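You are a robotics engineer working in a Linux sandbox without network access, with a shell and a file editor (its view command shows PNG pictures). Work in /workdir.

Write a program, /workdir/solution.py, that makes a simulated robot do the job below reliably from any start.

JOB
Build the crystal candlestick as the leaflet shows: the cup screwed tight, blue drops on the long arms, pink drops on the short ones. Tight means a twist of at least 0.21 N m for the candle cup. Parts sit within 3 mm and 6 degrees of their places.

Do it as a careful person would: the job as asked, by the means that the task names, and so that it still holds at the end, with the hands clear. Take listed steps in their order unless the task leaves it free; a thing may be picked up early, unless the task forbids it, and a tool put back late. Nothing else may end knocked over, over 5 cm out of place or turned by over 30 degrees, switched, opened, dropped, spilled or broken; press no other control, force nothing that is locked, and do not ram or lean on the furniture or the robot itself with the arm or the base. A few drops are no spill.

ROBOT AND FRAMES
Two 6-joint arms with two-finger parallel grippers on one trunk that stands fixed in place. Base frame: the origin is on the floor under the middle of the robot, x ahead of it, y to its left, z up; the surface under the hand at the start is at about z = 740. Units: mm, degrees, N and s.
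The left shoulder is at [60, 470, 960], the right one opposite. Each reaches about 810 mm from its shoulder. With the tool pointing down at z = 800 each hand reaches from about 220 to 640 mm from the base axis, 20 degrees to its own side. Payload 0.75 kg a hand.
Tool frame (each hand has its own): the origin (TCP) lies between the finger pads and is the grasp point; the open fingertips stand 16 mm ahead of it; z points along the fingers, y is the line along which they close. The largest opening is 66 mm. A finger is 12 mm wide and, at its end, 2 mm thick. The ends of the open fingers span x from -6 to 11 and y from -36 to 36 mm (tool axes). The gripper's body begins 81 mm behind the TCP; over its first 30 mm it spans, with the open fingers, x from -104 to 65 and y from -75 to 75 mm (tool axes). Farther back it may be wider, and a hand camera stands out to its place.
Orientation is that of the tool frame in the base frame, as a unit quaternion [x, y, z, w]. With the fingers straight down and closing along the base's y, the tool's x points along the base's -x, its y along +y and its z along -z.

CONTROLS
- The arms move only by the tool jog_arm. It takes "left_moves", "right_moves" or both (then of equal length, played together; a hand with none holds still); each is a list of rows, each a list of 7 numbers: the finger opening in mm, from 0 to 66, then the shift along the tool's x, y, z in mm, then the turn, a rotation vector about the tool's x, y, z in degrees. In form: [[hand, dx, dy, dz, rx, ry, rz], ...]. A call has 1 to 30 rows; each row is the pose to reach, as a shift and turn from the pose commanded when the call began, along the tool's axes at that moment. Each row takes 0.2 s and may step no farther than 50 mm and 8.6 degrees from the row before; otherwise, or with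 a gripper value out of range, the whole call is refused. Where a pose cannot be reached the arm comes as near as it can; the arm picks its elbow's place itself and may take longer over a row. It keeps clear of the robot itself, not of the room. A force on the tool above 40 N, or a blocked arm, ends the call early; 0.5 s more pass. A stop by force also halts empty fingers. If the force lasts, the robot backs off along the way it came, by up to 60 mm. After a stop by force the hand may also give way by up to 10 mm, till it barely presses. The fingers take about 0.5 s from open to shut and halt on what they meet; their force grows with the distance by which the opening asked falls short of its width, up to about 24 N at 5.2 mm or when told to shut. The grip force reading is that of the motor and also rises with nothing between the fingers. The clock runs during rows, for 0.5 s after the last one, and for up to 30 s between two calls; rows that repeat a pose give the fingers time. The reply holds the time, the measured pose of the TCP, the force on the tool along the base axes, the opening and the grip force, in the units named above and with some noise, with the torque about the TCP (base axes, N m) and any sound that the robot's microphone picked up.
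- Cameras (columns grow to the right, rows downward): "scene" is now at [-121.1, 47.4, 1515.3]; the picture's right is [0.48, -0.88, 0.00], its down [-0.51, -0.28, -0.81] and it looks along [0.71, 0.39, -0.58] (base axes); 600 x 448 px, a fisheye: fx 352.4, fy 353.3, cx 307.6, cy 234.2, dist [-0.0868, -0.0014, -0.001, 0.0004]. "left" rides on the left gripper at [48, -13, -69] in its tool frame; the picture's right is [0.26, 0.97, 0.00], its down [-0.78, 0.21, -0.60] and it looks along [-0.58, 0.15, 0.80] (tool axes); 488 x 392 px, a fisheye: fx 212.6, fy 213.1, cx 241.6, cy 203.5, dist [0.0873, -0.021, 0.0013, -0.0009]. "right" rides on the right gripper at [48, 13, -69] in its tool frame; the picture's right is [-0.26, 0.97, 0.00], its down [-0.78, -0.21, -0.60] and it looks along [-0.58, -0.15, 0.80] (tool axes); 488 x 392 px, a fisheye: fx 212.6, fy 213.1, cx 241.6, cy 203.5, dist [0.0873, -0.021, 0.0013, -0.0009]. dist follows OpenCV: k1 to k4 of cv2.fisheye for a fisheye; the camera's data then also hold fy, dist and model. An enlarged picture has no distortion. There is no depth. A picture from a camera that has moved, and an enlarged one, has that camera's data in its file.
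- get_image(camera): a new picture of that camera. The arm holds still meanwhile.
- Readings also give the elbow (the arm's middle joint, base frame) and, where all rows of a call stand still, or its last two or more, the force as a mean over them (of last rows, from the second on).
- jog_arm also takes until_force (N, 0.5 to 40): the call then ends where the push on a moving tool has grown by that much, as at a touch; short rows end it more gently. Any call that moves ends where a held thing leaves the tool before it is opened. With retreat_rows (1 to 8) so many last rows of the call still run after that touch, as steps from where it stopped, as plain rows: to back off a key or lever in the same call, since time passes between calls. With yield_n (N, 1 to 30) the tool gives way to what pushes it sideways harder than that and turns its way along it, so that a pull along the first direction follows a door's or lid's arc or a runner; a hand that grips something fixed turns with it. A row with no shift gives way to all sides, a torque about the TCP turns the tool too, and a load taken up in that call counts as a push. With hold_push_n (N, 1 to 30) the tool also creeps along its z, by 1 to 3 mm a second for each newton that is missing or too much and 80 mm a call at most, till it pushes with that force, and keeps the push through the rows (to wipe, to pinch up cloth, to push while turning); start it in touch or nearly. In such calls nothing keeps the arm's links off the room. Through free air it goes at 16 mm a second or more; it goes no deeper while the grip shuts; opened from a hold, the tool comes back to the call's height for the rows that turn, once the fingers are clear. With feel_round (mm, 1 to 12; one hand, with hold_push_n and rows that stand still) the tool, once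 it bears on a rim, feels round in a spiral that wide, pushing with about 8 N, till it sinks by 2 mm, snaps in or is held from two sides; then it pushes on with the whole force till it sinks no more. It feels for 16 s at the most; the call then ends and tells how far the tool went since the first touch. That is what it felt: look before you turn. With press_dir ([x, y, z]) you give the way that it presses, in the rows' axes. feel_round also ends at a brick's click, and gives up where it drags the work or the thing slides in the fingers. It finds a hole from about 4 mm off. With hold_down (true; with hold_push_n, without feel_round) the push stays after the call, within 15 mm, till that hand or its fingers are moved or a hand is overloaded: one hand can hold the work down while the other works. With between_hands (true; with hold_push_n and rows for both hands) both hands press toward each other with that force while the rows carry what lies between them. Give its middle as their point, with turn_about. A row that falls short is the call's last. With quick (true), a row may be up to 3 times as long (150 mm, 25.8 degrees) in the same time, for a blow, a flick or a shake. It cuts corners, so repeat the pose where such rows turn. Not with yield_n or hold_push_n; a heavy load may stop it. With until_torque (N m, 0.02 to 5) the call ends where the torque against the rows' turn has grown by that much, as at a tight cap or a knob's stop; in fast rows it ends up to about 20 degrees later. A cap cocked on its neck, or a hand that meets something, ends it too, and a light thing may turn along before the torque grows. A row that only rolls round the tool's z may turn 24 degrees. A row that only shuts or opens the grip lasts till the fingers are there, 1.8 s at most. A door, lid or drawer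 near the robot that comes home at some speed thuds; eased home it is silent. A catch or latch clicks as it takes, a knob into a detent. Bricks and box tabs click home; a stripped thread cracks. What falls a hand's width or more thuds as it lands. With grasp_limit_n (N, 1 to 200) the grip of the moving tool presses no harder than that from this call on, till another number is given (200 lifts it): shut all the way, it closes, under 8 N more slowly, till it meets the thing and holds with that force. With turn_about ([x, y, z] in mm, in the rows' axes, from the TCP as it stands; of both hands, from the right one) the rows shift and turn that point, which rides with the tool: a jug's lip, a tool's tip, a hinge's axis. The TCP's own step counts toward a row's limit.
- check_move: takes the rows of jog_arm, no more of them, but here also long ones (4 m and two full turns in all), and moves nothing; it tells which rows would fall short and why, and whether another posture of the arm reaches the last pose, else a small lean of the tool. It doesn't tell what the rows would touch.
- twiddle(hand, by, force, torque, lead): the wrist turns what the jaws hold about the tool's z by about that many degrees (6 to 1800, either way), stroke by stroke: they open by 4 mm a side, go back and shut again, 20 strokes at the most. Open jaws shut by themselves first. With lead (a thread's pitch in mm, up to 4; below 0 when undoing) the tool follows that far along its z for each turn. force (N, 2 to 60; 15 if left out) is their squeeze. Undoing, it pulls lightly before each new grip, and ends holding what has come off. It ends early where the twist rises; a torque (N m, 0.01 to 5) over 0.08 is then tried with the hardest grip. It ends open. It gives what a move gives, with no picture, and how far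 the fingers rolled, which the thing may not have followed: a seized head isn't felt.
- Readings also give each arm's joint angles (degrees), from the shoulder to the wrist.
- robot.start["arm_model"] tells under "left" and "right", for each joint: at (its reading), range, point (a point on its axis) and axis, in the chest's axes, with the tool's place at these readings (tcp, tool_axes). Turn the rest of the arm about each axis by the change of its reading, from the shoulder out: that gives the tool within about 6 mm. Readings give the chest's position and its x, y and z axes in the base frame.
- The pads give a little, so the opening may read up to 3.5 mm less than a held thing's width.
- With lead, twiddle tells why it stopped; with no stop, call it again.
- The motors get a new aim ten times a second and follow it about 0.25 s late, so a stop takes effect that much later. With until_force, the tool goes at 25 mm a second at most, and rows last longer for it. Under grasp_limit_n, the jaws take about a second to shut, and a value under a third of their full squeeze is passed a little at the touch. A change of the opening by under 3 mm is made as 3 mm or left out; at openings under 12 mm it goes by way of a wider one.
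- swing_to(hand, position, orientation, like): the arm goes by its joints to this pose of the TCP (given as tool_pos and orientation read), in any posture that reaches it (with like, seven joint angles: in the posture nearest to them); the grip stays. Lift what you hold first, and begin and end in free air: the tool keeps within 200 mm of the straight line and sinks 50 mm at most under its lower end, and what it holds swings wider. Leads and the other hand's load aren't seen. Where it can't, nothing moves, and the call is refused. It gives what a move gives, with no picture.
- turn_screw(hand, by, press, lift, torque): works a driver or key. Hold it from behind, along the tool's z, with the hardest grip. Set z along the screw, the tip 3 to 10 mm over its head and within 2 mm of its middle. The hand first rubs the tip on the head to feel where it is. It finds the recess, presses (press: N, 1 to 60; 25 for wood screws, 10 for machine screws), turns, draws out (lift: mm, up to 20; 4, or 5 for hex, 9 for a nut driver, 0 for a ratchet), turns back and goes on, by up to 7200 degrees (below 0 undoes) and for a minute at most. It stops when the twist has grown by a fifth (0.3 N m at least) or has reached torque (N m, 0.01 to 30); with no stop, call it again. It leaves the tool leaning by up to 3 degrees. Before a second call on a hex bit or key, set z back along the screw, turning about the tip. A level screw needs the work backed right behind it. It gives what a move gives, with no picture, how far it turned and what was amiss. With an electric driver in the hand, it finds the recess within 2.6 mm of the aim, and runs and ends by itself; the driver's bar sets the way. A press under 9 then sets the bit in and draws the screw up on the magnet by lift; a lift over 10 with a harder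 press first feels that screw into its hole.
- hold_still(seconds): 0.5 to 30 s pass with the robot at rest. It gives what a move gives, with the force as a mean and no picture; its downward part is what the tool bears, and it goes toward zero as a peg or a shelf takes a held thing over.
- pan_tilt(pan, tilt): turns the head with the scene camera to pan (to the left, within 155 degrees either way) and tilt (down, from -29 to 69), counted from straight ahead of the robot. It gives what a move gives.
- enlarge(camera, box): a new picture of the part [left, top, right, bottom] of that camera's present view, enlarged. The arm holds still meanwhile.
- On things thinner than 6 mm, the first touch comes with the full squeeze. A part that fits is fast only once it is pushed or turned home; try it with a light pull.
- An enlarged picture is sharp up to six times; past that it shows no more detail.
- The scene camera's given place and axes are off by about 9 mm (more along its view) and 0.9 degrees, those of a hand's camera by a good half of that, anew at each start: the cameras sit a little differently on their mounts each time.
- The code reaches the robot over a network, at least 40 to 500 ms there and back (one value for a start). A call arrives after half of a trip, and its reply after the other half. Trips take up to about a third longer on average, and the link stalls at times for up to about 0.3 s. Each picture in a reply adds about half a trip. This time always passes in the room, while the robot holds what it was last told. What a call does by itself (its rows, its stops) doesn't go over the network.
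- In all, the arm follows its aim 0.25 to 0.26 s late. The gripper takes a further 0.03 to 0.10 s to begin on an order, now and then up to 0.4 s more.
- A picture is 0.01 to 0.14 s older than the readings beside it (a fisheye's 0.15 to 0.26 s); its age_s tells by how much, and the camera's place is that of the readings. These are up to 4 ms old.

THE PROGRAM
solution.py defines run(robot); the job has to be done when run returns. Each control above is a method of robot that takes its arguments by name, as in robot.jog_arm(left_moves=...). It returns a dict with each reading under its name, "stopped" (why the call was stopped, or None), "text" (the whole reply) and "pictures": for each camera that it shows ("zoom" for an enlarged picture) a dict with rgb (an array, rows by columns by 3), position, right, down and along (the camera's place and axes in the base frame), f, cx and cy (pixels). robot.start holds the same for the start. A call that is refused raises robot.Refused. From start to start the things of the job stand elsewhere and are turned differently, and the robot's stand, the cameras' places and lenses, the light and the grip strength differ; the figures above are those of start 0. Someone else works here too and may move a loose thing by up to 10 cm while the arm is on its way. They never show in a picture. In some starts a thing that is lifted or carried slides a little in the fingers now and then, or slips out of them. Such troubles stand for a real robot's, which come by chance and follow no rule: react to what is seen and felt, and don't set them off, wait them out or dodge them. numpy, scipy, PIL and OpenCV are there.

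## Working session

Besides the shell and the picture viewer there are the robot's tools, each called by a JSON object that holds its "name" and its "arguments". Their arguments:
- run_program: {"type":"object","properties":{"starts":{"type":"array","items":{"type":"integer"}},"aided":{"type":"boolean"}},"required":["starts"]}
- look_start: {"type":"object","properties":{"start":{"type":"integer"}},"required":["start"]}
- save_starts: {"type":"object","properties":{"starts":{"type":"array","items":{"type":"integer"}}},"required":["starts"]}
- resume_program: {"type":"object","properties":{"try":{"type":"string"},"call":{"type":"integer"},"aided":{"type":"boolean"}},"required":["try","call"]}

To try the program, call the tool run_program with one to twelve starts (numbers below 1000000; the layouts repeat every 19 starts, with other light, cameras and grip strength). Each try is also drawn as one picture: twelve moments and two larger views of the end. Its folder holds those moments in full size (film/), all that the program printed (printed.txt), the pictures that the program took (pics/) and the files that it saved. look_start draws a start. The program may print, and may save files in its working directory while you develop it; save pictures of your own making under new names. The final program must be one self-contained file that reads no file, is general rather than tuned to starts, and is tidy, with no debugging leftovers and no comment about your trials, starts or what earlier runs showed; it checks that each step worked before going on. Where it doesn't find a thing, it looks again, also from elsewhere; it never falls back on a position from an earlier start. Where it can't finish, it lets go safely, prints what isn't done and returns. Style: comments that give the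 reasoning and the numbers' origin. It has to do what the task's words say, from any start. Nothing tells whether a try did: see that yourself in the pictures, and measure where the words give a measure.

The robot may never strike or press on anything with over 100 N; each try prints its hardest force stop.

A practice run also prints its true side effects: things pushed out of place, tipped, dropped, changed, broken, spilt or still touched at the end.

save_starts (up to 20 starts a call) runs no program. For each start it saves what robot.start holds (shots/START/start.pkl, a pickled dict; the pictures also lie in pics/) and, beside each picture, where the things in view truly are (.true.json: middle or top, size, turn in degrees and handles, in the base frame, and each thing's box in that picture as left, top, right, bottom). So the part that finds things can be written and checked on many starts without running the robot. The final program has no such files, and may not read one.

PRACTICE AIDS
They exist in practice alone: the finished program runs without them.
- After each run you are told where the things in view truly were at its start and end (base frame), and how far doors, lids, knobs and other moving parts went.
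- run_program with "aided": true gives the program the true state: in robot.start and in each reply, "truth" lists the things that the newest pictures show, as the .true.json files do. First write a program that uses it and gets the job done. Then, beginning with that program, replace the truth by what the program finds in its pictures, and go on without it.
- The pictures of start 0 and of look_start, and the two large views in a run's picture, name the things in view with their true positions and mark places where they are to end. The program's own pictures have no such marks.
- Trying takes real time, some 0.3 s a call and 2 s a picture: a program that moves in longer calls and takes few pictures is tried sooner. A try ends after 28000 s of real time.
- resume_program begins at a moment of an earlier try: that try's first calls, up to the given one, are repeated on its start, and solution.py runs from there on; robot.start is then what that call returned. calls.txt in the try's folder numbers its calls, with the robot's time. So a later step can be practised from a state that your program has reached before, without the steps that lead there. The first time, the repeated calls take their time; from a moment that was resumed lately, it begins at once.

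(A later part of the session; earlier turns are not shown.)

```bash
cd /workdir; python3 - <<'E'
import json,glob,pickle
import numpy as np, cv2
for i in range(19):
    th={}
    L=[]
    for c in ['scene','left','right']:
        for t in json.load(open(f'shots/{i}/pics/000_{c}.true.json'))['things']:
            k=(t['name'],tuple(t['centre']))
            if k not in th: th[k]=t
    s=pickle.load(open(f'shots/{i}/start.pkl','rb'))
    print('---',i,s['left_tool_pos'],s['right_tool_pos'],s['head pan, tilt'],s['chest position'],s['pictures']['scene']['position'])
    for k,t in sorted(th.items()):
        print('  ',t['name'],t['centre'],t['size'],t['yaw'],t['tilt'],t['foot_top_z'])
ims=[cv2.imread(f'shots/{i}/pics/000_scene.png') for i in range(19)]
ims.append(ims[0]*0)
for j in range(0,20,6):
    g=(ims[j:j+6]+[ims[-1]]*6)[:6]
    cv2.imwrite(f'/tmp/m{j}.png',np.vstack([np.hstack(g[:3]),np.hstack(g[3:])]))
E
```

```text
--- 0 [341.2, 87.4, 1031.2] [313.8, -161.3, 1033.3] [28.9, 35.7] [0.0, -0.1, 959.9] [-121.1   47.4 1515.3]
   candle [405.0, 39.0, 775.0] [21.0, 21.0, 71.0] 180.0 0 [740.0, 811.0]
   candle cup [462.0, 65.0, 755.0] [31.0, 31.0, 31.0] -160.0 0 [740.0, 771.0]
   candlestick foot [538.0, -27.0, 817.0] [100.0, 100.0, 153.0] 3.0 0 [740.0, 893.0]
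   drop holder [527.0, -215.0, 753.0] [44.0, 190.0, 26.0] -99.0 0 [740.0, 766.0]
   drop holder [566.0, -129.0, 753.0] [44.0, 190.0, 26.0] -91.0 0 [740.0, 766.0]
   hook crown [496.0, 295.0, 748.0] [168.0, 168.0, 16.0] 131.0 0 [740.0, 756.0]
   long prism drop [497.0, -128.0, 789.0] [14.0, 20.0, 82.0] -1.0 0 [748.0, 830.0]
   long prism drop [543.0, -128.0, 789.0] [14.0, 20.0, 82.0] -1.0 0 [748.0, 830.0]
   long prism drop [589.0, -129.0, 789.0] [14.0, 20.0, 82.0] -1.0 0 [748.0, 830.0]
   long prism drop [635.0, -130.0, 789.0] [14.0, 20.0, 82.0] -1.0 0 [748.0, 830.0]
   long stem bead [372.0, -216.0, 768.0] [34.0, 34.0, 56.0] 149.0 0 [740.0, 796.0]
   round stem bead [622.0, 87.0, 761.0] [48.0, 48.0, 42.0] 54.0 0 [740.0, 782.0]
   short prism drop [458.0, -205.0, 778.0] [14.0, 20.0, 60.0] -9.0 0 [748.0, 808.0]
   short prism drop [504.0, -212.0, 778.0] [14.0, 20.0, 60.0] -9.0 0 [748.0, 808.0]
   short prism drop [549.0, -219.0, 778.0] [14.0, 20.0, 60.0] -9.0 0 [748.0, 808.0]
   short prism drop [595.0, -226.0, 778.0] [14.0, 20.0, 60.0] -9.0 0 [748.0, 808.0]
--- 1 [350.4, 26.8, 957.8] [417.6, -268.0, 1006.7] [22.8, 51.5] [0.0, -0.1, 960.1] [-130.    32.3 1490.1]
   candle [371.0, 23.0, 775.0] [21.0, 21.0, 71.0] -159.0 0 [740.0, 811.0]
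   candle cup [386.0, -52.0, 755.0] [31.0, 31.0, 31.0] -15.0 0 [740.0, 771.0]
   candlestick foot [500.0, -65.0, 817.0] [100.0, 100.0, 153.0] 158.0 0 [740.0, 893.0]
   drop holder [447.0, -185.0, 753.0] [44.0, 190.0, 26.0] -94.0 0 [740.0, 766.0]
   drop holder [498.0, -298.0, 753.0] [44.0, 190.0, 26.0] -74.0 0 [740.0, 766.0]
   hook crown [516.0, 168.0, 748.0] [168.0, 168.0, 16.0] -60.0 0 [740.0, 756.0]
   long prism drop [378.0, -181.0, 789.0] [14.0, 20.0, 82.0] -4.0 0 [748.0, 830.0]
   long prism drop [424.0, -184.0, 789.0] [14.0, 20.0, 82.0] -4.0 0 [748.0, 830.0]
   long prism drop [470.0, -187.0, 789.0] [14.0, 20.0, 82.0] -4.0 0 [748.0, 830.0]
   long prism drop [516.0, -189.0, 789.0] [14.0, 20.0, 82.0] -4.0 0 [748.0, 830.0]
   long stem bead [625.0, -138.0, 768.0] [34.0, 34.0, 56.0] -105.0 0 [740.0, 796.0]
   round stem bead [296.0, 148.0, 761.0] [48.0, 48.0, 42.0] -83.0 0 [740.0, 782.0]
   short prism drop [432.0, -317.0, 778.0] [14.0, 20.0, 60.0] 16.0 0 [748.0, 808.0]
   short prism drop [476.0, -304.0, 778.0] [14.0, 20.0, 60.0] 16.0 0 [748.0, 808.0]
   short prism drop [520.0, -291.0, 778.0] [14.0, 20.0, 60.0] 16.0 0 [748.0, 808.0]
   short prism drop [564.0, -278.0, 778.0] [14.0, 20.0, 60.0] 16.0 0 [748.0, 808.0]
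--- 2 [400.3, 271.7, 1026.2] [336.1, -105.7, 988.6] [-1.8, 63.9] [0.1, -0.1, 960.1] [-139.3   -2.  1473.8]
   candle [504.0, -12.0, 775.0] [21.0, 21.0, 71.0] -14.0 0 [740.0, 811.0]
   candle cup [415.0, 203.0, 755.0] [31.0, 31.0, 31.0] -48.0 0 [740.0, 771.0]
   candlestick foot [331.0, 77.0, 817.0] [100.0, 100.0, 153.0] -104.0 0 [740.0, 893.0]
   drop holder [355.0, -44.0, 753.0] [44.0, 190.0, 26.0] -87.0 0 [740.0, 766.0]
   drop holder [379.0, -159.0, 753.0] [44.0, 190.0, 26.0] -103.0 0 [740.0, 766.0]
   hook crown [416.0, 412.0, 748.0] [168.0, 168.0, 16.0] 162.0 0 [740.0, 756.0]
   long prism drop [286.0, -47.0, 789.0] [14.0, 20.0, 82.0] 3.0 0 [748.0, 830.0]
   long prism drop [332.0, -45.0, 789.0] [14.0, 20.0, 82.0] 3.0 0 [748.0, 830.0]
   long prism drop [378.0, -43.0, 789.0] [14.0, 20.0, 82.0] 3.0 0 [748.0, 830.0]
   long prism drop [424.0, -40.0, 789.0] [14.0, 20.0, 82.0] 3.0 0 [748.0, 830.0]
   long stem bead [465.0, 127.0, 768.0] [34.0, 34.0, 56.0] -99.0 0 [740.0, 796.0]
   round stem bead [207.0, 259.0, 761.0] [48.0, 48.0, 42.0] 124.0 0 [740.0, 782.0]
   short prism drop [312.0, -143.0, 778.0] [14.0, 20.0, 60.0] -13.0 0 [748.0, 808.0]
   short prism drop [357.0, -153.0, 778.0] [14.0, 20.0, 60.0] -13.0 0 [748.0, 808.0]
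   short prism drop [401.0, -164.0, 778.0] [14.0, 20.0, 60.0] -13.0 0 [748.0, 808.0]
   short prism drop [446.0, -175.0, 778.0] [14.0, 20.0, 60.0] -13.0 0 [748.0, 808.0]
--- 3 [343.5, 79.7, 988.7] [323.9, -140.2, 1046.1] [1.9, 54.7] [-0.0, -0.2, 960.1] [-127.2    2.6 1485.6]
   candle [346.0, -32.0, 775.0] [21.0, 21.0, 71.0] 165.0 0 [740.0, 811.0]
   candle cup [599.0, -98.0, 755.0] [31.0, 31.0, 31.0] -108.0 0 [740.0, 771.0]
   candlestick foot [469.0, 10.0, 817.0] [100.0, 100.0, 153.0] -93.0 0 [740.0, 893.0]
   drop holder [382.0, -118.0, 753.0] [44.0, 190.0, 26.0] -100.0 0 [740.0, 766.0]
   drop holder [496.0, -219.0, 753.0] [44.0, 190.0, 26.0] -98.0 0 [740.0, 766.0]
   hook crown [463.0, 250.0, 748.0] [168.0, 168.0, 16.0] 167.0 0 [740.0, 756.0]
   long prism drop [314.0, -106.0, 789.0] [14.0, 20.0, 82.0] -10.0 0 [748.0, 830.0]
   long prism drop [359.0, -114.0, 789.0] [14.0, 20.0, 82.0] -10.0 0 [748.0, 830.0]
   long prism drop [405.0, -122.0, 789.0] [14.0, 20.0, 82.0] -10.0 0 [748.0, 830.0]
   long prism drop [450.0, -130.0, 789.0] [14.0, 20.0, 82.0] -10.0 0 [748.0, 830.0]
   long stem bead [499.0, -339.0, 768.0] [34.0, 34.0, 56.0] 83.0 0 [740.0, 796.0]
   round stem bead [582.0, -11.0, 761.0] [48.0, 48.0, 42.0] -121.0 0 [740.0, 782.0]
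   short prism drop [427.0, -209.0, 778.0] [14.0, 20.0, 60.0] -8.0 0 [748.0, 808.0]
   short prism drop [473.0, -216.0, 778.0] [14.0, 20.0, 60.0] -8.0 0 [748.0, 808.0]
   short prism drop [519.0, -222.0, 778.0] [14.0, 20.0, 60.0] -8.0 0 [748.0, 808.0]
   short prism drop [564.0, -229.0, 778.0] [14.0, 20.0, 60.0] -8.0 0 [748.0, 808.0]
--- 4 [335.3, 109.2, 988.7] [411.7, -318.4, 1022.1] [-27.2, 46.8] [-0.0, 0.1, 960.2] [-128.3  -40.5 1497.1]
   candle [560.0, -15.0, 775.0] [21.0, 21.0, 71.0] 91.0 0 [740.0, 811.0]
   candle cup [482.0, -14.0, 755.0] [31.0, 31.0, 31.0] 64.0 0 [740.0, 771.0]
   candlestick foot [350.0, 0.0, 817.0] [100.0, 100.0, 153.0] 79.0 0 [740.0, 893.0]
   drop holder [494.0, -229.0, 753.0] [44.0, 190.0, 26.0] -103.0 0 [740.0, 766.0]
   drop holder [529.0, -111.0, 753.0] [44.0, 190.0, 26.0] -89.0 0 [740.0, 766.0]
   hook crown [526.0, 115.0, 748.0] [168.0, 168.0, 16.0] -96.0 0 [740.0, 756.0]
   long prism drop [460.0, -112.0, 789.0] [14.0, 20.0, 82.0] 1.0 0 [748.0, 830.0]
   long prism drop [506.0, -111.0, 789.0] [14.0, 20.0, 82.0] 1.0 0 [748.0, 830.0]
   long prism drop [552.0, -110.0, 789.0] [14.0, 20.0, 82.0] 1.0 0 [748.0, 830.0]
   long stem bead [390.0, 118.0, 768.0] [34.0, 34.0, 56.0] 117.0 0 [740.0, 796.0]
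   round stem bead [298.0, 157.0, 761.0] [48.0, 48.0, 42.0] -14.0 0 [740.0, 782.0]
   sample sign [650.0, 268.0, 757.0] [90.0, 20.0, 35.0] -84.0 0 [740.0, 775.0]
   short prism drop [427.0, -213.0, 778.0] [14.0, 20.0, 60.0] -13.0 0 [748.0, 808.0]
   short prism drop [472.0, -223.0, 778.0] [14.0, 20.0, 60.0] -13.0 0 [748.0, 808.0]
   short prism drop [516.0, -234.0, 778.0] [14.0, 20.0, 60.0] -13.0 0 [748.0, 808.0]
   short prism drop [561.0, -245.0, 778.0] [14.0, 20.0, 60.0] -13.0 0 [748.0, 808.0]
--- 5 [334.0, 114.0, 982.7] [365.5, -201.9, 1032.0] [-8.6, 38.0] [0.1, -0.1, 960.1] [-111.8  -14.4 1511.3]
   candle [355.0, -187.0, 775.0] [21.0, 21.0, 71.0] 172.0 0 [740.0, 811.0]
   candle cup [428.0, 34.0, 755.0] [31.0, 31.0, 31.0] 89.0 0 [740.0, 771.0]
   candlestick foot [550.0, 22.0, 817.0] [100.0, 100.0, 153.0] 178.0 0 [740.0, 893.0]
   drop holder [366.0, -79.0, 753.0] [44.0, 190.0, 26.0] -62.0 0 [740.0, 766.0]
   drop holder [495.0, -258.0, 753.0] [44.0, 190.0, 26.0] -68.0 0 [740.0, 766.0]
   hook crown [465.0, 279.0, 748.0] [168.0, 168.0, 16.0] 156.0 0 [740.0, 756.0]
   long prism drop [305.0, -111.0, 789.0] [14.0, 20.0, 82.0] 28.0 0 [748.0, 830.0]
   long prism drop [346.0, -90.0, 789.0] [14.0, 20.0, 82.0] 28.0 0 [748.0, 830.0]
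   long prism drop [387.0, -68.0, 789.0] [14.0, 20.0, 82.0] 28.0 0 [748.0, 830.0]
   long prism drop [427.0, -47.0, 789.0] [14.0, 20.0, 82.0] 28.0 0 [748.0, 830.0]
   long stem bead [572.0, -76.0, 768.0] [34.0, 34.0, 56.0] -78.0 0 [740.0, 796.0]
   round stem bead [314.0, 107.0, 761.0] [48.0, 48.0, 42.0] 152.0 0 [740.0, 782.0]
   short prism drop [431.0, -284.0, 778.0] [14.0, 20.0, 60.0] 22.0 0 [748.0, 808.0]
   short prism drop [473.0, -266.0, 778.0] [14.0, 20.0, 60.0] 22.0 0 [748.0, 808.0]
   short prism drop [516.0, -249.0, 778.0] [14.0, 20.0, 60.0] 22.0 0 [748.0, 808.0]
   short prism drop [558.0, -232.0, 778.0] [14.0, 20.0, 60.0] 22.0 0 [748.0, 808.0]
--- 6 [278.7, 75.8, 1066.5] [385.5, -229.4, 980.9] [-17.1, 60.9] [-0.1, -0.1, 960.2] [-138.3  -21.1 1477.4]
   candle [455.0, -36.0, 775.0] [21.0, 21.0, 71.0] -22.0 0 [740.0, 811.0]
   candle cup [290.0, -21.0, 755.0] [31.0, 31.0, 31.0] -50.0 0 [740.0, 771.0]
   candlestick foot [444.0, 65.0, 817.0] [100.0, 100.0, 153.0] 82.0 0 [740.0, 893.0]
   drop holder [398.0, -118.0, 753.0] [44.0, 190.0, 26.0] -81.0 0 [740.0, 766.0]
   drop holder [435.0, -219.0, 753.0] [44.0, 190.0, 26.0] -101.0 0 [740.0, 766.0]
   hook crown [505.0, 289.0, 748.0] [168.0, 168.0, 16.0] -67.0 0 [740.0, 756.0]
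   long prism drop [330.0, -128.0, 789.0] [14.0, 20.0, 82.0] 9.0 0 [748.0, 830.0]
   long prism drop [375.0, -121.0, 789.0] [14.0, 20.0, 82.0] 9.0 0 [748.0, 830.0]
   long prism drop [421.0, -115.0, 789.0] [14.0, 20.0, 82.0] 9.0 0 [748.0, 830.0]
   long prism drop [466.0, -108.0, 789.0] [14.0, 20.0, 82.0] 9.0 0 [748.0, 830.0]
   long stem bead [294.0, -294.0, 768.0] [34.0, 34.0, 56.0] -91.0 0 [740.0, 796.0]
   round stem bead [317.0, 161.0, 761.0] [48.0, 48.0, 42.0] 4.0 0 [740.0, 782.0]
   short prism drop [367.0, -206.0, 778.0] [14.0, 20.0, 60.0] -11.0 0 [748.0, 808.0]
   short prism drop [412.0, -215.0, 778.0] [14.0, 20.0, 60.0] -11.0 0 [748.0, 808.0]
   short prism drop [457.0, -224.0, 778.0] [14.0, 20.0, 60.0] -11.0 0 [748.0, 808.0]
   short prism drop [502.0, -233.0, 778.0] [14.0, 20.0, 60.0] -11.0 0 [748.0, 808.0]
--- 7 [376.3, 179.7, 998.0] [326.4, -133.3, 992.1] [-22.0, 65.1] [-0.1, -0.1, 959.9] [-145.9  -24.8 1472.3]
   candle [331.0, 121.0, 775.0] [21.0, 21.0, 71.0] -80.0 0 [740.0, 811.0]
   candle cup [406.0, 84.0, 755.0] [31.0, 31.0, 31.0] -9.0 0 [740.0, 771.0]
   candlestick foot [554.0, 59.0, 817.0] [100.0, 100.0, 153.0] -110.0 0 [740.0, 893.0]
   drop holder [374.0, -27.0, 753.0] [44.0, 190.0, 26.0] -116.0 0 [740.0, 766.0]
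   drop holder [492.0, -216.0, 753.0] [44.0, 190.0, 26.0] -79.0 0 [740.0, 766.0]
   hook crown [459.0, 283.0, 748.0] [168.0, 168.0, 16.0] 98.0 0 [740.0, 756.0]
   long prism drop [313.0, 3.0, 789.0] [14.0, 20.0, 82.0] -26.0 0 [748.0, 830.0]
   long prism drop [354.0, -17.0, 789.0] [14.0, 20.0, 82.0] -26.0 0 [748.0, 830.0]
   long prism drop [395.0, -37.0, 789.0] [14.0, 20.0, 82.0] -26.0 0 [748.0, 830.0]
   long prism drop [436.0, -58.0, 789.0] [14.0, 20.0, 82.0] -26.0 0 [748.0, 830.0]
   long stem bead [326.0, -194.0, 768.0] [34.0, 34.0, 56.0] -122.0 0 [740.0, 796.0]
   round stem bead [302.0, 259.0, 761.0] [48.0, 48.0, 42.0] -116.0 0 [740.0, 782.0]
   short prism drop [424.0, -229.0, 778.0] [14.0, 20.0, 60.0] 11.0 0 [748.0, 808.0]
   short prism drop [470.0, -221.0, 778.0] [14.0, 20.0, 60.0] 11.0 0 [748.0, 808.0]
   short prism drop [515.0, -212.0, 778.0] [14.0, 20.0, 60.0] 11.0 0 [748.0, 808.0]
   short prism drop [560.0, -203.0, 778.0] [14.0, 20.0, 60.0] 11.0 0 [748.0, 808.0]
--- 8 [337.3, 102.6, 983.7] [318.5, -151.7, 1017.9] [10.4, 56.1] [-0.2, -0.1, 959.9] [-130.1   14.1 1483.7]
   candle [611.0, 93.0, 775.0] [21.0, 21.0, 71.0] 73.0 0 [740.0, 811.0]
   candle cup [324.0, -145.0, 755.0] [31.0, 31.0, 31.0] 102.0 0 [740.0, 771.0]
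   candlestick foot [399.0, 54.0, 817.0] [100.0, 100.0, 153.0] 1.0 0 [740.0, 893.0]
   drop holder [375.0, -253.0, 753.0] [44.0, 190.0, 26.0] -107.0 0 [740.0, 766.0]
   drop holder [572.0, -94.0, 753.0] [44.0, 190.0, 26.0] -92.0 0 [740.0, 766.0]
   hook crown [562.0, 246.0, 748.0] [168.0, 168.0, 16.0] 82.0 0 [740.0, 756.0]
   long prism drop [503.0, -92.0, 789.0] [14.0, 20.0, 82.0] -2.0 0 [748.0, 830.0]
   long prism drop [549.0, -93.0, 789.0] [14.0, 20.0, 82.0] -2.0 0 [748.0, 830.0]
   long prism drop [595.0, -95.0, 789.0] [14.0, 20.0, 82.0] -2.0 0 [748.0, 830.0]
   long prism drop [641.0, -97.0, 789.0] [14.0, 20.0, 82.0] -2.0 0 [748.0, 830.0]
   long stem bead [527.0, 25.0, 768.0] [34.0, 34.0, 56.0] -26.0 0 [740.0, 796.0]
   round stem bead [397.0, 224.0, 761.0] [48.0, 48.0, 42.0] -103.0 0 [740.0, 782.0]
   short prism drop [309.0, -233.0, 778.0] [14.0, 20.0, 60.0] -17.0 0 [748.0, 808.0]
   short prism drop [353.0, -246.0, 778.0] [14.0, 20.0, 60.0] -17.0 0 [748.0, 808.0]
   short prism drop [397.0, -260.0, 778.0] [14.0, 20.0, 60.0] -17.0 0 [748.0, 808.0]
   short prism drop [441.0, -273.0, 778.0] [14.0, 20.0, 60.0] -17.0 0 [748.0, 808.0]
--- 9 [348.6, 50.6, 1015.3] [355.3, -218.4, 991.5] [4.1, 50.0] [0.2, -0.1, 960.1] [-122.     6.  1492.3]
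   candle [368.0, -76.0, 775.0] [21.0, 21.0, 71.0] 72.0 0 [740.0, 811.0]
   candle cup [313.0, -49.0, 755.0] [31.0, 31.0, 31.0] 166.0 0 [740.0, 771.0]
   candlestick foot [525.0, -2.0, 817.0] [100.0, 100.0, 153.0] 157.0 0 [740.0, 893.0]
   drop holder [401.0, -286.0, 753.0] [44.0, 190.0, 26.0] -80.0 0 [740.0, 766.0]
   drop holder [536.0, -199.0, 753.0] [44.0, 190.0, 26.0] -97.0 0 [740.0, 766.0]
   hook crown [533.0, 240.0, 748.0] [168.0, 168.0, 16.0] 23.0 0 [740.0, 756.0]
   long prism drop [467.0, -192.0, 789.0] [14.0, 20.0, 82.0] -7.0 0 [748.0, 830.0]
   long prism drop [513.0, -197.0, 789.0] [14.0, 20.0, 82.0] -7.0 0 [748.0, 830.0]
   long prism drop [559.0, -202.0, 789.0] [14.0, 20.0, 82.0] -7.0 0 [748.0, 830.0]
   long prism drop [604.0, -207.0, 789.0] [14.0, 20.0, 82.0] -7.0 0 [748.0, 830.0]
   long stem bead [632.0, -129.0, 768.0] [34.0, 34.0, 56.0] 3.0 0 [740.0, 796.0]
   round stem bead [346.0, 54.0, 761.0] [48.0, 48.0, 42.0] -131.0 0 [740.0, 782.0]
   short prism drop [333.0, -298.0, 778.0] [14.0, 20.0, 60.0] 10.0 0 [748.0, 808.0]
   short prism drop [378.0, -290.0, 778.0] [14.0, 20.0, 60.0] 10.0 0 [748.0, 808.0]
   short prism drop [424.0, -282.0, 778.0] [14.0, 20.0, 60.0] 10.0 0 [748.0, 808.0]
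   short prism drop [469.0, -275.0, 778.0] [14.0, 20.0, 60.0] 10.0 0 [748.0, 808.0]
--- 10 [277.9, 78.8, 1084.0] [400.2, -210.9, 980.2] [20.1, 64.3] [0.0, -0.1, 959.9] [-144.1   23.  1473.2]
   candle [586.0, -289.0, 775.0] [21.0, 21.0, 71.0] -93.0 0 [740.0, 811.0]
   candle cup [347.0, -199.0, 755.0] [31.0, 31.0, 31.0] 46.0 0 [740.0, 771.0]
   candlestick foot [544.0, 20.0, 817.0] [100.0, 100.0, 153.0] -164.0 0 [740.0, 893.0]
   drop holder [473.0, -97.0, 753.0] [44.0, 190.0, 26.0] -85.0 0 [740.0, 766.0]
   drop holder [505.0, -180.0, 753.0] [44.0, 190.0, 26.0] -90.0 0 [740.0, 766.0]
   hook crown [477.0, 246.0, 748.0] [168.0, 168.0, 16.0] 89.0 0 [740.0, 756.0]
   long prism drop [404.0, -104.0, 789.0] [14.0, 20.0, 82.0] 5.0 0 [748.0, 830.0]
   long prism drop [450.0, -100.0, 789.0] [14.0, 20.0, 82.0] 5.0 0 [748.0, 830.0]
   long prism drop [496.0, -95.0, 789.0] [14.0, 20.0, 82.0] 5.0 0 [748.0, 830.0]
   long prism drop [541.0, -91.0, 789.0] [14.0, 20.0, 82.0] 5.0 0 [748.0, 830.0]
   long stem bead [350.0, 7.0, 768.0] [34.0, 34.0, 56.0] -18.0 0 [740.0, 796.0]
   round stem bead [318.0, 161.0, 761.0] [48.0, 48.0, 42.0] -98.0 0 [740.0, 782.0]
   short prism drop [436.0, -180.0, 778.0] [14.0, 20.0, 60.0] 0.0 0 [748.0, 808.0]
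   short prism drop [482.0, -180.0, 778.0] [14.0, 20.0, 60.0] 0.0 0 [748.0, 808.0]
   short prism drop [528.0, -181.0, 778.0] [14.0, 20.0, 60.0] 0.0 0 [748.0, 808.0]
   short prism drop [574.0, -181.0, 778.0] [14.0, 20.0, 60.0] 0.0 0 [748.0, 808.0]
--- 11 [338.3, 97.6, 1019.4] [326.9, -132.1, 996.0] [23.1, 58.9] [0.0, 0.1, 960.1] [-138.5   29.2 1479.9]
   candle [403.0, 118.0, 775.0] [21.0, 21.0, 71.0] -114.0 0 [740.0, 811.0]
   candle cup [564.0, 83.0, 755.0] [31.0, 31.0, 31.0] 28.0 0 [740.0, 771.0]
   candlestick foot [403.0, 22.0, 817.0] [100.0, 100.0, 153.0] 13.0 0 [740.0, 893.0]
   drop holder [445.0, -221.0, 753.0] [44.0, 190.0, 26.0] -78.0 0 [740.0, 766.0]
   drop holder [448.0, -123.0, 753.0] [44.0, 190.0, 26.0] -80.0 0 [740.0, 766.0]
   hook crown [379.0, 375.0, 748.0] [168.0, 168.0, 16.0] -102.0 0 [740.0, 756.0]
   long prism drop [380.0, -136.0, 789.0] [14.0, 20.0, 82.0] 10.0 0 [748.0, 830.0]
   long prism drop [426.0, -127.0, 789.0] [14.0, 20.0, 82.0] 10.0 0 [748.0, 830.0]
   long prism drop [471.0, -119.0, 789.0] [14.0, 20.0, 82.0] 10.0 0 [748.0, 830.0]
   long prism drop [516.0, -111.0, 789.0] [14.0, 20.0, 82.0] 10.0 0 [748.0, 830.0]
   long stem bead [277.0, -224.0, 768.0] [34.0, 34.0, 56.0] -116.0 0 [740.0, 796.0]
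   round stem bead [467.0, 177.0, 761.0] [48.0, 48.0, 42.0] -71.0 0 [740.0, 782.0]
   short prism drop [377.0, -235.0, 778.0] [14.0, 20.0, 60.0] 12.0 0 [748.0, 808.0]
   short prism drop [422.0, -226.0, 778.0] [14.0, 20.0, 60.0] 12.0 0 [748.0, 808.0]
   short prism drop [467.0, -217.0, 778.0] [14.0, 20.0, 60.0] 12.0 0 [748.0, 808.0]
   short prism drop [512.0, -208.0, 778.0] [14.0, 20.0, 60.0] 12.0 0 [748.0, 808.0]
--- 12 [309.0, 170.5, 1051.1] [335.6, -109.0, 1041.3] [15.1, 68.8] [0.1, 0.0, 960.2] [-148.5   15.7 1468.3]
   candle [447.0, -22.0, 775.0] [21.0, 21.0, 71.0] -93.0 0 [740.0, 811.0]
   candle cup [418.0, 114.0, 755.0] [31.0, 31.0, 31.0] 124.0 0 [740.0, 771.0]
   candlestick foot [568.0, 108.0, 817.0] [100.0, 100.0, 153.0] 63.0 0 [740.0, 893.0]
   drop holder [352.0, -93.0, 753.0] [44.0, 190.0, 26.0] -96.0 0 [740.0, 766.0]
   drop holder [508.0, -171.0, 753.0] [44.0, 190.0, 26.0] -92.0 0 [740.0, 766.0]
   hook crown [505.0, 340.0, 748.0] [168.0, 168.0, 16.0] -165.0 0 [740.0, 756.0]
   long prism drop [283.0, -86.0, 789.0] [14.0, 20.0, 82.0] -6.0 0 [748.0, 830.0]
   long prism drop [329.0, -91.0, 789.0] [14.0, 20.0, 82.0] -6.0 0 [748.0, 830.0]
   long prism drop [375.0, -95.0, 789.0] [14.0, 20.0, 82.0] -6.0 0 [748.0, 830.0]
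   long prism drop [420.0, -100.0, 789.0] [14.0, 20.0, 82.0] -6.0 0 [748.0, 830.0]
   long stem bead [564.0, -90.0, 768.0] [34.0, 34.0, 56.0] -115.0 0 [740.0, 796.0]
   round stem bead [310.0, 168.0, 761.0] [48.0, 48.0, 42.0] -154.0 0 [740.0, 782.0]
   short prism drop [439.0, -169.0, 778.0] [14.0, 20.0, 60.0] -2.0 0 [748.0, 808.0]
   short prism drop [485.0, -170.0, 778.0] [14.0, 20.0, 60.0] -2.0 0 [748.0, 808.0]
   short prism drop [531.0, -171.0, 778.0] [14.0, 20.0, 60.0] -2.0 0 [748.0, 808.0]
   short prism drop [577.0, -172.0, 778.0] [14.0, 20.0, 60.0] -2.0 0 [748.0, 808.0]
--- 13 [416.4, 285.2, 1012.8] [332.3, -117.2, 996.0] [14.6, 54.9] [-0.1, -0.0, 960.0] [-130.1   20.  1485.2]
   candle [428.0, 258.0, 775.0] [21.0, 21.0, 71.0] 46.0 0 [740.0, 811.0]
   candle cup [287.0, 38.0, 755.0] [31.0, 31.0, 31.0] -36.0 0 [740.0, 771.0]
   candlestick foot [581.0, 199.0, 817.0] [100.0, 100.0, 153.0] -84.0 0 [740.0, 893.0]
   drop holder [415.0, -164.0, 753.0] [44.0, 190.0, 26.0] -107.0 0 [740.0, 766.0]
   drop holder [427.0, -20.0, 753.0] [44.0, 190.0, 26.0] -74.0 0 [740.0, 766.0]
   hook crown [582.0, 385.0, 748.0] [168.0, 168.0, 16.0] -90.0 0 [740.0, 756.0]
   long prism drop [361.0, -38.0, 789.0] [14.0, 20.0, 82.0] 16.0 0 [748.0, 830.0]
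   long prism drop [405.0, -26.0, 789.0] [14.0, 20.0, 82.0] 16.0 0 [748.0, 830.0]
   long prism drop [450.0, -13.0, 789.0] [14.0, 20.0, 82.0] 16.0 0 [748.0, 830.0]
   long prism drop [494.0, -1.0, 789.0] [14.0, 20.0, 82.0] 16.0 0 [748.0, 830.0]
   long stem bead [431.0, 123.0, 768.0] [34.0, 34.0, 56.0] 53.0 0 [740.0, 796.0]
   round stem bead [334.0, 233.0, 761.0] [48.0, 48.0, 42.0] 8.0 0 [740.0, 782.0]
   short prism drop [349.0, -144.0, 778.0] [14.0, 20.0, 60.0] -17.0 0 [748.0, 808.0]
   short prism drop [393.0, -157.0, 778.0] [14.0, 20.0, 60.0] -17.0 0 [748.0, 808.0]
   short prism drop [437.0, -171.0, 778.0] [14.0, 20.0, 60.0] -17.0 0 [748.0, 808.0]
   short prism drop [481.0, -184.0, 778.0] [14.0, 20.0, 60.0] -17.0 0 [748.0, 808.0]
--- 14 [341.2, 88.6, 1038.2] [482.0, -324.4, 980.3] [2.2, 32.4] [-0.2, 0.2, 960.1] [-106.9    3.8 1520.9]
   candle [479.0, -139.0, 775.0] [21.0, 21.0, 71.0] 174.0 0 [740.0, 811.0]
   candle cup [554.0, -76.0, 755.0] [31.0, 31.0, 31.0] -151.0 0 [740.0, 771.0]
   candlestick foot [521.0, 27.0, 817.0] [100.0, 100.0, 153.0] 165.0 0 [740.0, 893.0]
   drop holder [481.0, -335.0, 753.0] [44.0, 190.0, 26.0] -102.0 0 [740.0, 766.0]
   drop holder [509.0, -233.0, 753.0] [44.0, 190.0, 26.0] -89.0 0 [740.0, 766.0]
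   hook crown [477.0, 228.0, 748.0] [168.0, 168.0, 16.0] 41.0 0 [740.0, 756.0]
   long prism drop [440.0, -235.0, 789.0] [14.0, 20.0, 82.0] 1.0 0 [748.0, 830.0]
   long prism drop [486.0, -234.0, 789.0] [14.0, 20.0, 82.0] 1.0 0 [748.0, 830.0]
   long prism drop [532.0, -233.0, 789.0] [14.0, 20.0, 82.0] 1.0 0 [748.0, 830.0]
   long prism drop [578.0, -232.0, 789.0] [14.0, 20.0, 82.0] 1.0 0 [748.0, 830.0]
   long stem bead [333.0, -210.0, 768.0] [34.0, 34.0, 56.0] 74.0 0 [740.0, 796.0]
   round stem bead [387.0, 62.0, 761.0] [48.0, 48.0, 42.0] -169.0 0 [740.0, 782.0]
   short prism drop [413.0, -320.0, 778.0] [14.0, 20.0, 60.0] -12.0 0 [748.0, 808.0]
   short prism drop [458.0, -330.0, 778.0] [14.0, 20.0, 60.0] -12.0 0 [748.0, 808.0]
   short prism drop [503.0, -339.0, 778.0] [14.0, 20.0, 60.0] -12.0 0 [748.0, 808.0]
   short prism drop [548.0, -349.0, 778.0] [14.0, 20.0, 60.0] -12.0 0 [748.0, 808.0]
--- 15 [337.6, 101.2, 989.8] [344.5, -234.7, 995.3] [-13.8, 34.0] [-0.3, -0.1, 959.8] [-110.7  -23.7 1518.2]
   candle [307.0, 38.0, 775.0] [21.0, 21.0, 71.0] -40.0 0 [740.0, 811.0]
   candle cup [414.0, 108.0, 755.0] [31.0, 31.0, 31.0] -117.0 0 [740.0, 771.0]
   candlestick foot [531.0, -1.0, 817.0] [100.0, 100.0, 153.0] -164.0 0 [740.0, 893.0]
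   drop holder [426.0, -127.0, 753.0] [44.0, 190.0, 26.0] -87.0 0 [740.0, 766.0]
   drop holder [520.0, -244.0, 753.0] [44.0, 190.0, 26.0] -102.0 0 [740.0, 766.0]
   hook crown [497.0, 292.0, 748.0] [168.0, 168.0, 16.0] -163.0 0 [740.0, 756.0]
   long prism drop [357.0, -131.0, 789.0] [14.0, 20.0, 82.0] 3.0 0 [748.0, 830.0]
   long prism drop [403.0, -128.0, 789.0] [14.0, 20.0, 82.0] 3.0 0 [748.0, 830.0]
   long prism drop [449.0, -125.0, 789.0] [14.0, 20.0, 82.0] 3.0 0 [748.0, 830.0]
   long prism drop [495.0, -123.0, 789.0] [14.0, 20.0, 82.0] 3.0 0 [748.0, 830.0]
   long stem bead [497.0, 127.0, 768.0] [34.0, 34.0, 56.0] 73.0 0 [740.0, 796.0]
   round stem bead [303.0, 160.0, 761.0] [48.0, 48.0, 42.0] -24.0 0 [740.0, 782.0]
   short prism drop [453.0, -230.0, 778.0] [14.0, 20.0, 60.0] -12.0 0 [748.0, 808.0]
   short prism drop [497.0, -239.0, 778.0] [14.0, 20.0, 60.0] -12.0 0 [748.0, 808.0]
   short prism drop [542.0, -249.0, 778.0] [14.0, 20.0, 60.0] -12.0 0 [748.0, 808.0]
   short prism drop [587.0, -259.0, 778.0] [14.0, 20.0, 60.0] -12.0 0 [748.0, 808.0]
--- 16 [345.9, 66.4, 989.0] [288.5, -752.4, 1061.7] [-9.9, 30.4] [-0.0, -0.2, 960.2] [-107.2  -17.5 1524.6]
   candle [538.0, -93.0, 775.0] [21.0, 21.0, 71.0] 3.0 0 [740.0, 811.0]
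   candle cup [378.0, 205.0, 755.0] [31.0, 31.0, 31.0] 148.0 0 [740.0, 771.0]
   candlestick foot [389.0, 34.0, 817.0] [100.0, 100.0, 153.0] -40.0 0 [740.0, 893.0]
   drop holder [383.0, -184.0, 753.0] [44.0, 190.0, 26.0] -107.0 0 [740.0, 766.0]
   drop holder [483.0, -275.0, 753.0] [44.0, 190.0, 26.0] -92.0 0 [740.0, 766.0]
   hook crown [544.0, 281.0, 748.0] [168.0, 168.0, 16.0] -172.0 0 [740.0, 756.0]
   long prism drop [317.0, -163.0, 789.0] [14.0, 20.0, 82.0] -17.0 0 [748.0, 830.0]
   long prism drop [361.0, -177.0, 789.0] [14.0, 20.0, 82.0] -17.0 0 [748.0, 830.0]
   long prism drop [405.0, -190.0, 789.0] [14.0, 20.0, 82.0] -17.0 0 [748.0, 830.0]
   long prism drop [448.0, -204.0, 789.0] [14.0, 20.0, 82.0] -17.0 0 [748.0, 830.0]
   long stem bead [581.0, -375.0, 768.0] [34.0, 34.0, 56.0] -148.0 0 [740.0, 796.0]
   round stem bead [542.0, 17.0, 761.0] [48.0, 48.0, 42.0] -51.0 0 [740.0, 782.0]
   short prism drop [415.0, -272.0, 778.0] [14.0, 20.0, 60.0] -2.0 0 [748.0, 808.0]
   short prism drop [461.0, -274.0, 778.0] [14.0, 20.0, 60.0] -2.0 0 [748.0, 808.0]
   short prism drop [506.0, -276.0, 778.0] [14.0, 20.0, 60.0] -2.0 0 [748.0, 808.0]
--- 17 [281.1, 67.3, 1077.0] [341.8, -240.7, 1090.2] [-3.6, 45.9] [0.1, -0.0, 960.0] [-117.7   -5.6 1498.6]
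   candle [286.0, -273.0, 775.0] [21.0, 21.0, 71.0] 117.0 0 [740.0, 811.0]
   candle cup [611.0, -47.0, 755.0] [31.0, 31.0, 31.0] 107.0 0 [740.0, 771.0]
   candlestick foot [456.0, 48.0, 817.0] [100.0, 100.0, 153.0] 53.0 0 [740.0, 893.0]
   drop holder [440.0, -197.0, 753.0] [44.0, 190.0, 26.0] -83.0 0 [740.0, 766.0]
   drop holder [490.0, -270.0, 753.0] [44.0, 190.0, 26.0] -90.0 0 [740.0, 766.0]
   hook crown [443.0, 260.0, 748.0] [168.0, 168.0, 16.0] -77.0 0 [740.0, 756.0]
   long prism drop [371.0, -205.0, 789.0] [14.0, 20.0, 82.0] 7.0 0 [748.0, 830.0]
   long prism drop [417.0, -199.0, 789.0] [14.0, 20.0, 82.0] 7.0 0 [748.0, 830.0]
   long prism drop [462.0, -194.0, 789.0] [14.0, 20.0, 82.0] 7.0 0 [748.0, 830.0]
   long prism drop [508.0, -189.0, 789.0] [14.0, 20.0, 82.0] 7.0 0 [748.0, 830.0]
   long stem bead [530.0, -365.0, 768.0] [34.0, 34.0, 56.0] 90.0 0 [740.0, 796.0]
   round stem bead [307.0, -124.0, 761.0] [48.0, 48.0, 42.0] 91.0 0 [740.0, 782.0]
   short prism drop [421.0, -270.0, 778.0] [14.0, 20.0, 60.0] 0.0 0 [748.0, 808.0]
   short prism drop [467.0, -270.0, 778.0] [14.0, 20.0, 60.0] 0.0 0 [748.0, 808.0]
   short prism drop [513.0, -270.0, 778.0] [14.0, 20.0, 60.0] 0.0 0 [748.0, 808.0]
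   short prism drop [559.0, -270.0, 778.0] [14.0, 20.0, 60.0] 0.0 0 [748.0, 808.0]
--- 18 [349.3, 45.1, 986.0] [339.8, -243.3, 1011.2] [-19.0, 46.6] [0.1, -0.0, 960.1] [-123.   -28.8 1497.6]
   candle [379.0, 164.0, 775.0] [21.0, 21.0, 71.0] 98.0 0 [740.0, 811.0]
   candle cup [585.0, 62.0, 755.0] [31.0, 31.0, 31.0] 152.0 0 [740.0, 771.0]
   candlestick foot [493.0, 2.0, 817.0] [100.0, 100.0, 153.0] -87.0 0 [740.0, 893.0]
   drop holder [407.0, -287.0, 753.0] [44.0, 190.0, 26.0] -77.0 0 [740.0, 766.0]
   drop holder [532.0, -187.0, 753.0] [44.0, 190.0, 26.0] -80.0 0 [740.0, 766.0]
   hook crown [509.0, 197.0, 748.0] [168.0, 168.0, 16.0] -81.0 0 [740.0, 756.0]
   long prism drop [464.0, -199.0, 789.0] [14.0, 20.0, 82.0] 10.0 0 [748.0, 830.0]
   long prism drop [510.0, -191.0, 789.0] [14.0, 20.0, 82.0] 10.0 0 [748.0, 830.0]
   long prism drop [555.0, -184.0, 789.0] [14.0, 20.0, 82.0] 10.0 0 [748.0, 830.0]
   long prism drop [600.0, -176.0, 789.0] [14.0, 20.0, 82.0] 10.0 0 [748.0, 830.0]
   long stem bead [433.0, -105.0, 768.0] [34.0, 34.0, 56.0] 133.0 0 [740.0, 796.0]
   round stem bead [605.0, -110.0, 761.0] [48.0, 48.0, 42.0] 88.0 0 [740.0, 782.0]
   short prism drop [340.0, -302.0, 778.0] [14.0, 20.0, 60.0] 13.0 0 [748.0, 808.0]
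   short prism drop [385.0, -292.0, 778.0] [14.0, 20.0, 60.0] 13.0 0 [748.0, 808.0]
   short prism drop [430.0, -282.0, 778.0] [14.0, 20.0, 60.0] 13.0 0 [748.0, 808.0]
   short prism drop [475.0, -271.0, 778.0] [14.0, 20.0, 60.0] 13.0 0 [748.0, 808.0]
```

View /tmp/m0.png

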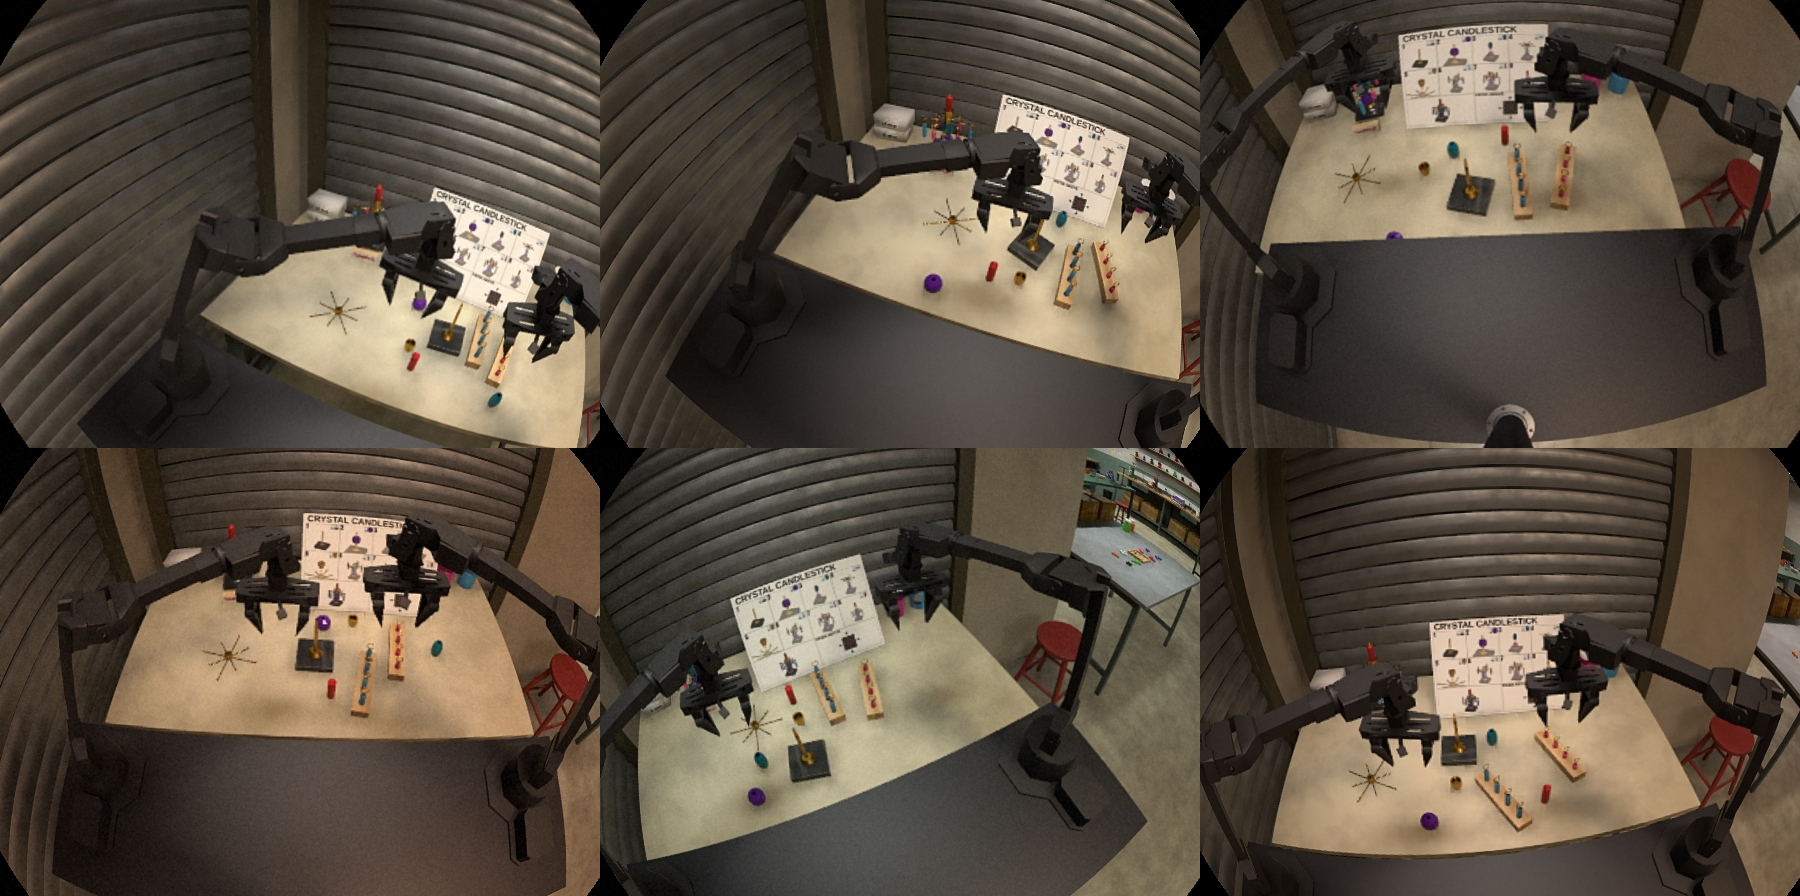

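```bash
cd /workdir; cat > solution.py <<'E'
import numpy as np, cv2, pickle
def run(robot):
    r=robot.swing_to(hand='left',position=[330,560,1080],orientation=[0,1,0,0])
    print(r['text'])
    r=robot.swing_to(hand='right',position=[330,-560,1080],orientation=[0,1,0,0])
    print(r['text'])
    r=robot.pan_tilt(pan=0,tilt=45)
    print(r['text'], r.keys(), r['pictures'].keys())
    r=robot.get_image(camera='scene')
    print(r['text'], r.keys())
    for box in ([220,90,400,230],[220,100,310,170],[300,100,390,170],[220,150,310,225],[300,150,390,225],[150,120,250,220],[120,190,300,325],[260,190,440,325]):
        r=robot.enlarge(camera='scene',box=box)
        print(r['text'], {k:(v if k!='rgb' else v.shape) for k,v in r['pictures']['zoom'].items()})
E
```

```text
(no output)
```

{"name": "run_program", "arguments": {"starts": [0], "aided": true}}

```text
start 0: the program ran to its end; ended at 7 s after 12 calls; force stops 0; side effects: none; picture: runs/002_start0/film.png
truly, at the start (base frame, mm): candlestick foot middle [538.0, -27.0, 817.0], turned 3.0 degrees; round stem bead middle [622.0, 87.0, 761.0], turned 54.0 degrees; long stem bead middle [372.0, -216.0, 768.0], turned 149.0 degrees; hook crown middle [496.0, 295.0, 748.0], turned 131.0 degrees; candle middle [405.0, 39.0, 775.0], turned 180.0 degrees; long prism drop middle [497.0, -128.0, 789.0], turned -1.0 degrees; long prism drop middle [543.0, -128.0, 789.0], turned -1.0 degrees; long prism drop middle [589.0, -129.0, 789.0], turned -1.0 degrees; long prism drop middle [635.0, -130.0, 789.0], turned -1.0 degrees; short prism drop middle [458.0, -205.0, 778.0], turned -9.0 degrees; short prism drop middle [504.0, -212.0, 778.0], turned -9.0 degrees; short prism drop middle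 [549.0, -219.0, 778.0], turned -9.0 degrees; short prism drop middle [595.0, -226.0, 778.0], turned -9.0 degrees; candle cup middle [462.0, 65.0, 755.0], turned -160.0 degrees; drop holder middle [527.0, -215.0, 753.0], turned -99.0 degrees; drop holder middle [566.0, -129.0, 753.0], turned -91.0 degrees
truly, at the end (base frame, mm): candlestick foot middle [538.0, -27.0, 817.0], turned 3.0 degrees; round stem bead middle [622.0, 87.0, 761.0], turned 54.0 degrees; long stem bead middle [372.0, -216.0, 768.0], turned 149.0 degrees; hook crown middle [496.0, 295.0, 748.0], turned 131.0 degrees; candle middle [405.0, 39.0, 775.0], turned 180.0 degrees; long prism drop middle [497.0, -128.0, 789.0], turned -1.0 degrees; long prism drop middle [543.0, -128.0, 789.0], turned -1.0 degrees; long prism drop middle [589.0, -129.0, 789.0], turned -1.0 degrees; long prism drop middle [635.0, -130.0, 789.0], turned -1.0 degrees; short prism drop middle [458.0, -205.0, 778.0], turned -9.0 degrees; short prism drop middle [504.0, -212.0, 778.0], turned -9.0 degrees; short prism drop middle [549.0, -219.0, 778.0], turned -9.0 degrees; short prism drop middle [595.0, -226.0, 778.0], turned -9.0 degrees; candle cup middle [462.0, 65.0, 755.0], turned -160.0 degrees
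([-116.6,    0. , 1500. ]), 'right': array([ 2.e-04, -1.e+00,  0.e+00]), 'down': array([-7.073e-01, -2.000e-04, -7.069e-01]), 'along': array([ 7.069e-01,  2.000e-04, -7.073e-01]), 'f': 1055.8, 'cx': 291.3, 'cy': 546.2, 'age_s': 0.184, 'rgb': (600, 600, 3)}
6.08 times; it has an f, cx and cy of its own {'position': array([-116.6,    0. , 1500. ]), 'right': array([ 2.e-04, -1.e+00,  0.e+00]), 'down': array([-7.073e-01, -2.000e-04, -7.069e-01]), 'along': array([ 7.069e-01,  2.000e-04, -7.073e-01]), 'f': 2141.9, 'cx': 584.5, 'cy': 943.8, 'age_s': 0.161, 'rgb': (600, 600, 3)}
6.11 times; it has an f, cx and cy of its own {'position': array([-116.6,    0. , 1500. ]), 'right': array([ 2.e-04, -1.e+00,  0.e+00]), 'down': array([-7.073e-01, -2.000e-04, -7.069e-01]), 'along': array([ 7.069e-01,  2.000e-04, -7.073e-01]), 'f': 2152.2, 'cx': 48.9, 'cy': 945.9, 'age_s': 0.161, 'rgb': (600, 600, 3)}
6.33 times; it has an f, cx and cy of its own {'position': array([-116.6,    0. , 1500. ]), 'right': array([ 2.e-04, -1.e+00,  0.e+00]), 'down': array([-7.073e-01, -2.000e-04, -7.069e-01]), 'along': array([ 7.069e-01,  2.000e-04, -7.073e-01]), 'f': 2230.8, 'cx': 583.9, 'cy': 608.8, 'age_s': 0.172, 'rgb': (600, 600, 3)}
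6.35 times; it has an f, cx and cy of its own {'position': array([-116.6,    0. , 1500. ]), 'right': array([ 2.e-04, -1.e+00,  0.e+00]), 'down': array([-7.073e-01, -2.000e-04, -7.069e-01]), 'along': array([ 7.069e-01,  2.000e-04, -7.073e-01]), 'f': 2238.2, 'cx': 49.3, 'cy': 608.8, 'age_s': 0.182, 'rgb': (600, 600, 3)}
4.84 times; it has an f, cx and cy of its own {'position': array([-116.6,    0. , 1500. ]), 'right': array([ 2.e-04, -1.e+00,  0.e+00]), 'down': array([-7.073e-01, -2.000e-04, -7.069e-01]), 'along': array([ 7.069e-01,  2.000e-04, -7.073e-01]), 'f': 1706.4, 'cx': 881.9, 'cy': 653.2, 'age_s': 0.182, 'rgb': (600, 600, 3)}
2.79 times; it has an f, cx and cy of its own {'position': array([-116.6,    0. , 1500. ]), 'right': array([ 2.e-04, -1.e+00,  0.e+00]), 'down': array([-7.073e-01, -2.000e-04, -7.069e-01]), 'along': array([ 7.069e-01,  2.000e-04, -7.073e-01]), 'f': 984.6, 'cx': 620.9, 'cy': 220.9, 'age_s': 0.183, 'rgb': (600, 600, 3)}
3.08 times; it has an f, cx and cy of its own {'position': array([-116.6,    0. , 1500. ]), 'right': array([ 2.e-04, -1.e+00,  0.e+00]), 'down': array([-7.073e-01, -2.000e-04, -7.069e-01]), 'along': array([ 7.069e-01,  2.000e-04, -7.073e-01]), 'f': 1084.8, 'cx': 152.0, 'cy': 219.4, 'age_s': 0.16, 'rgb': (600, 600, 3)}
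```

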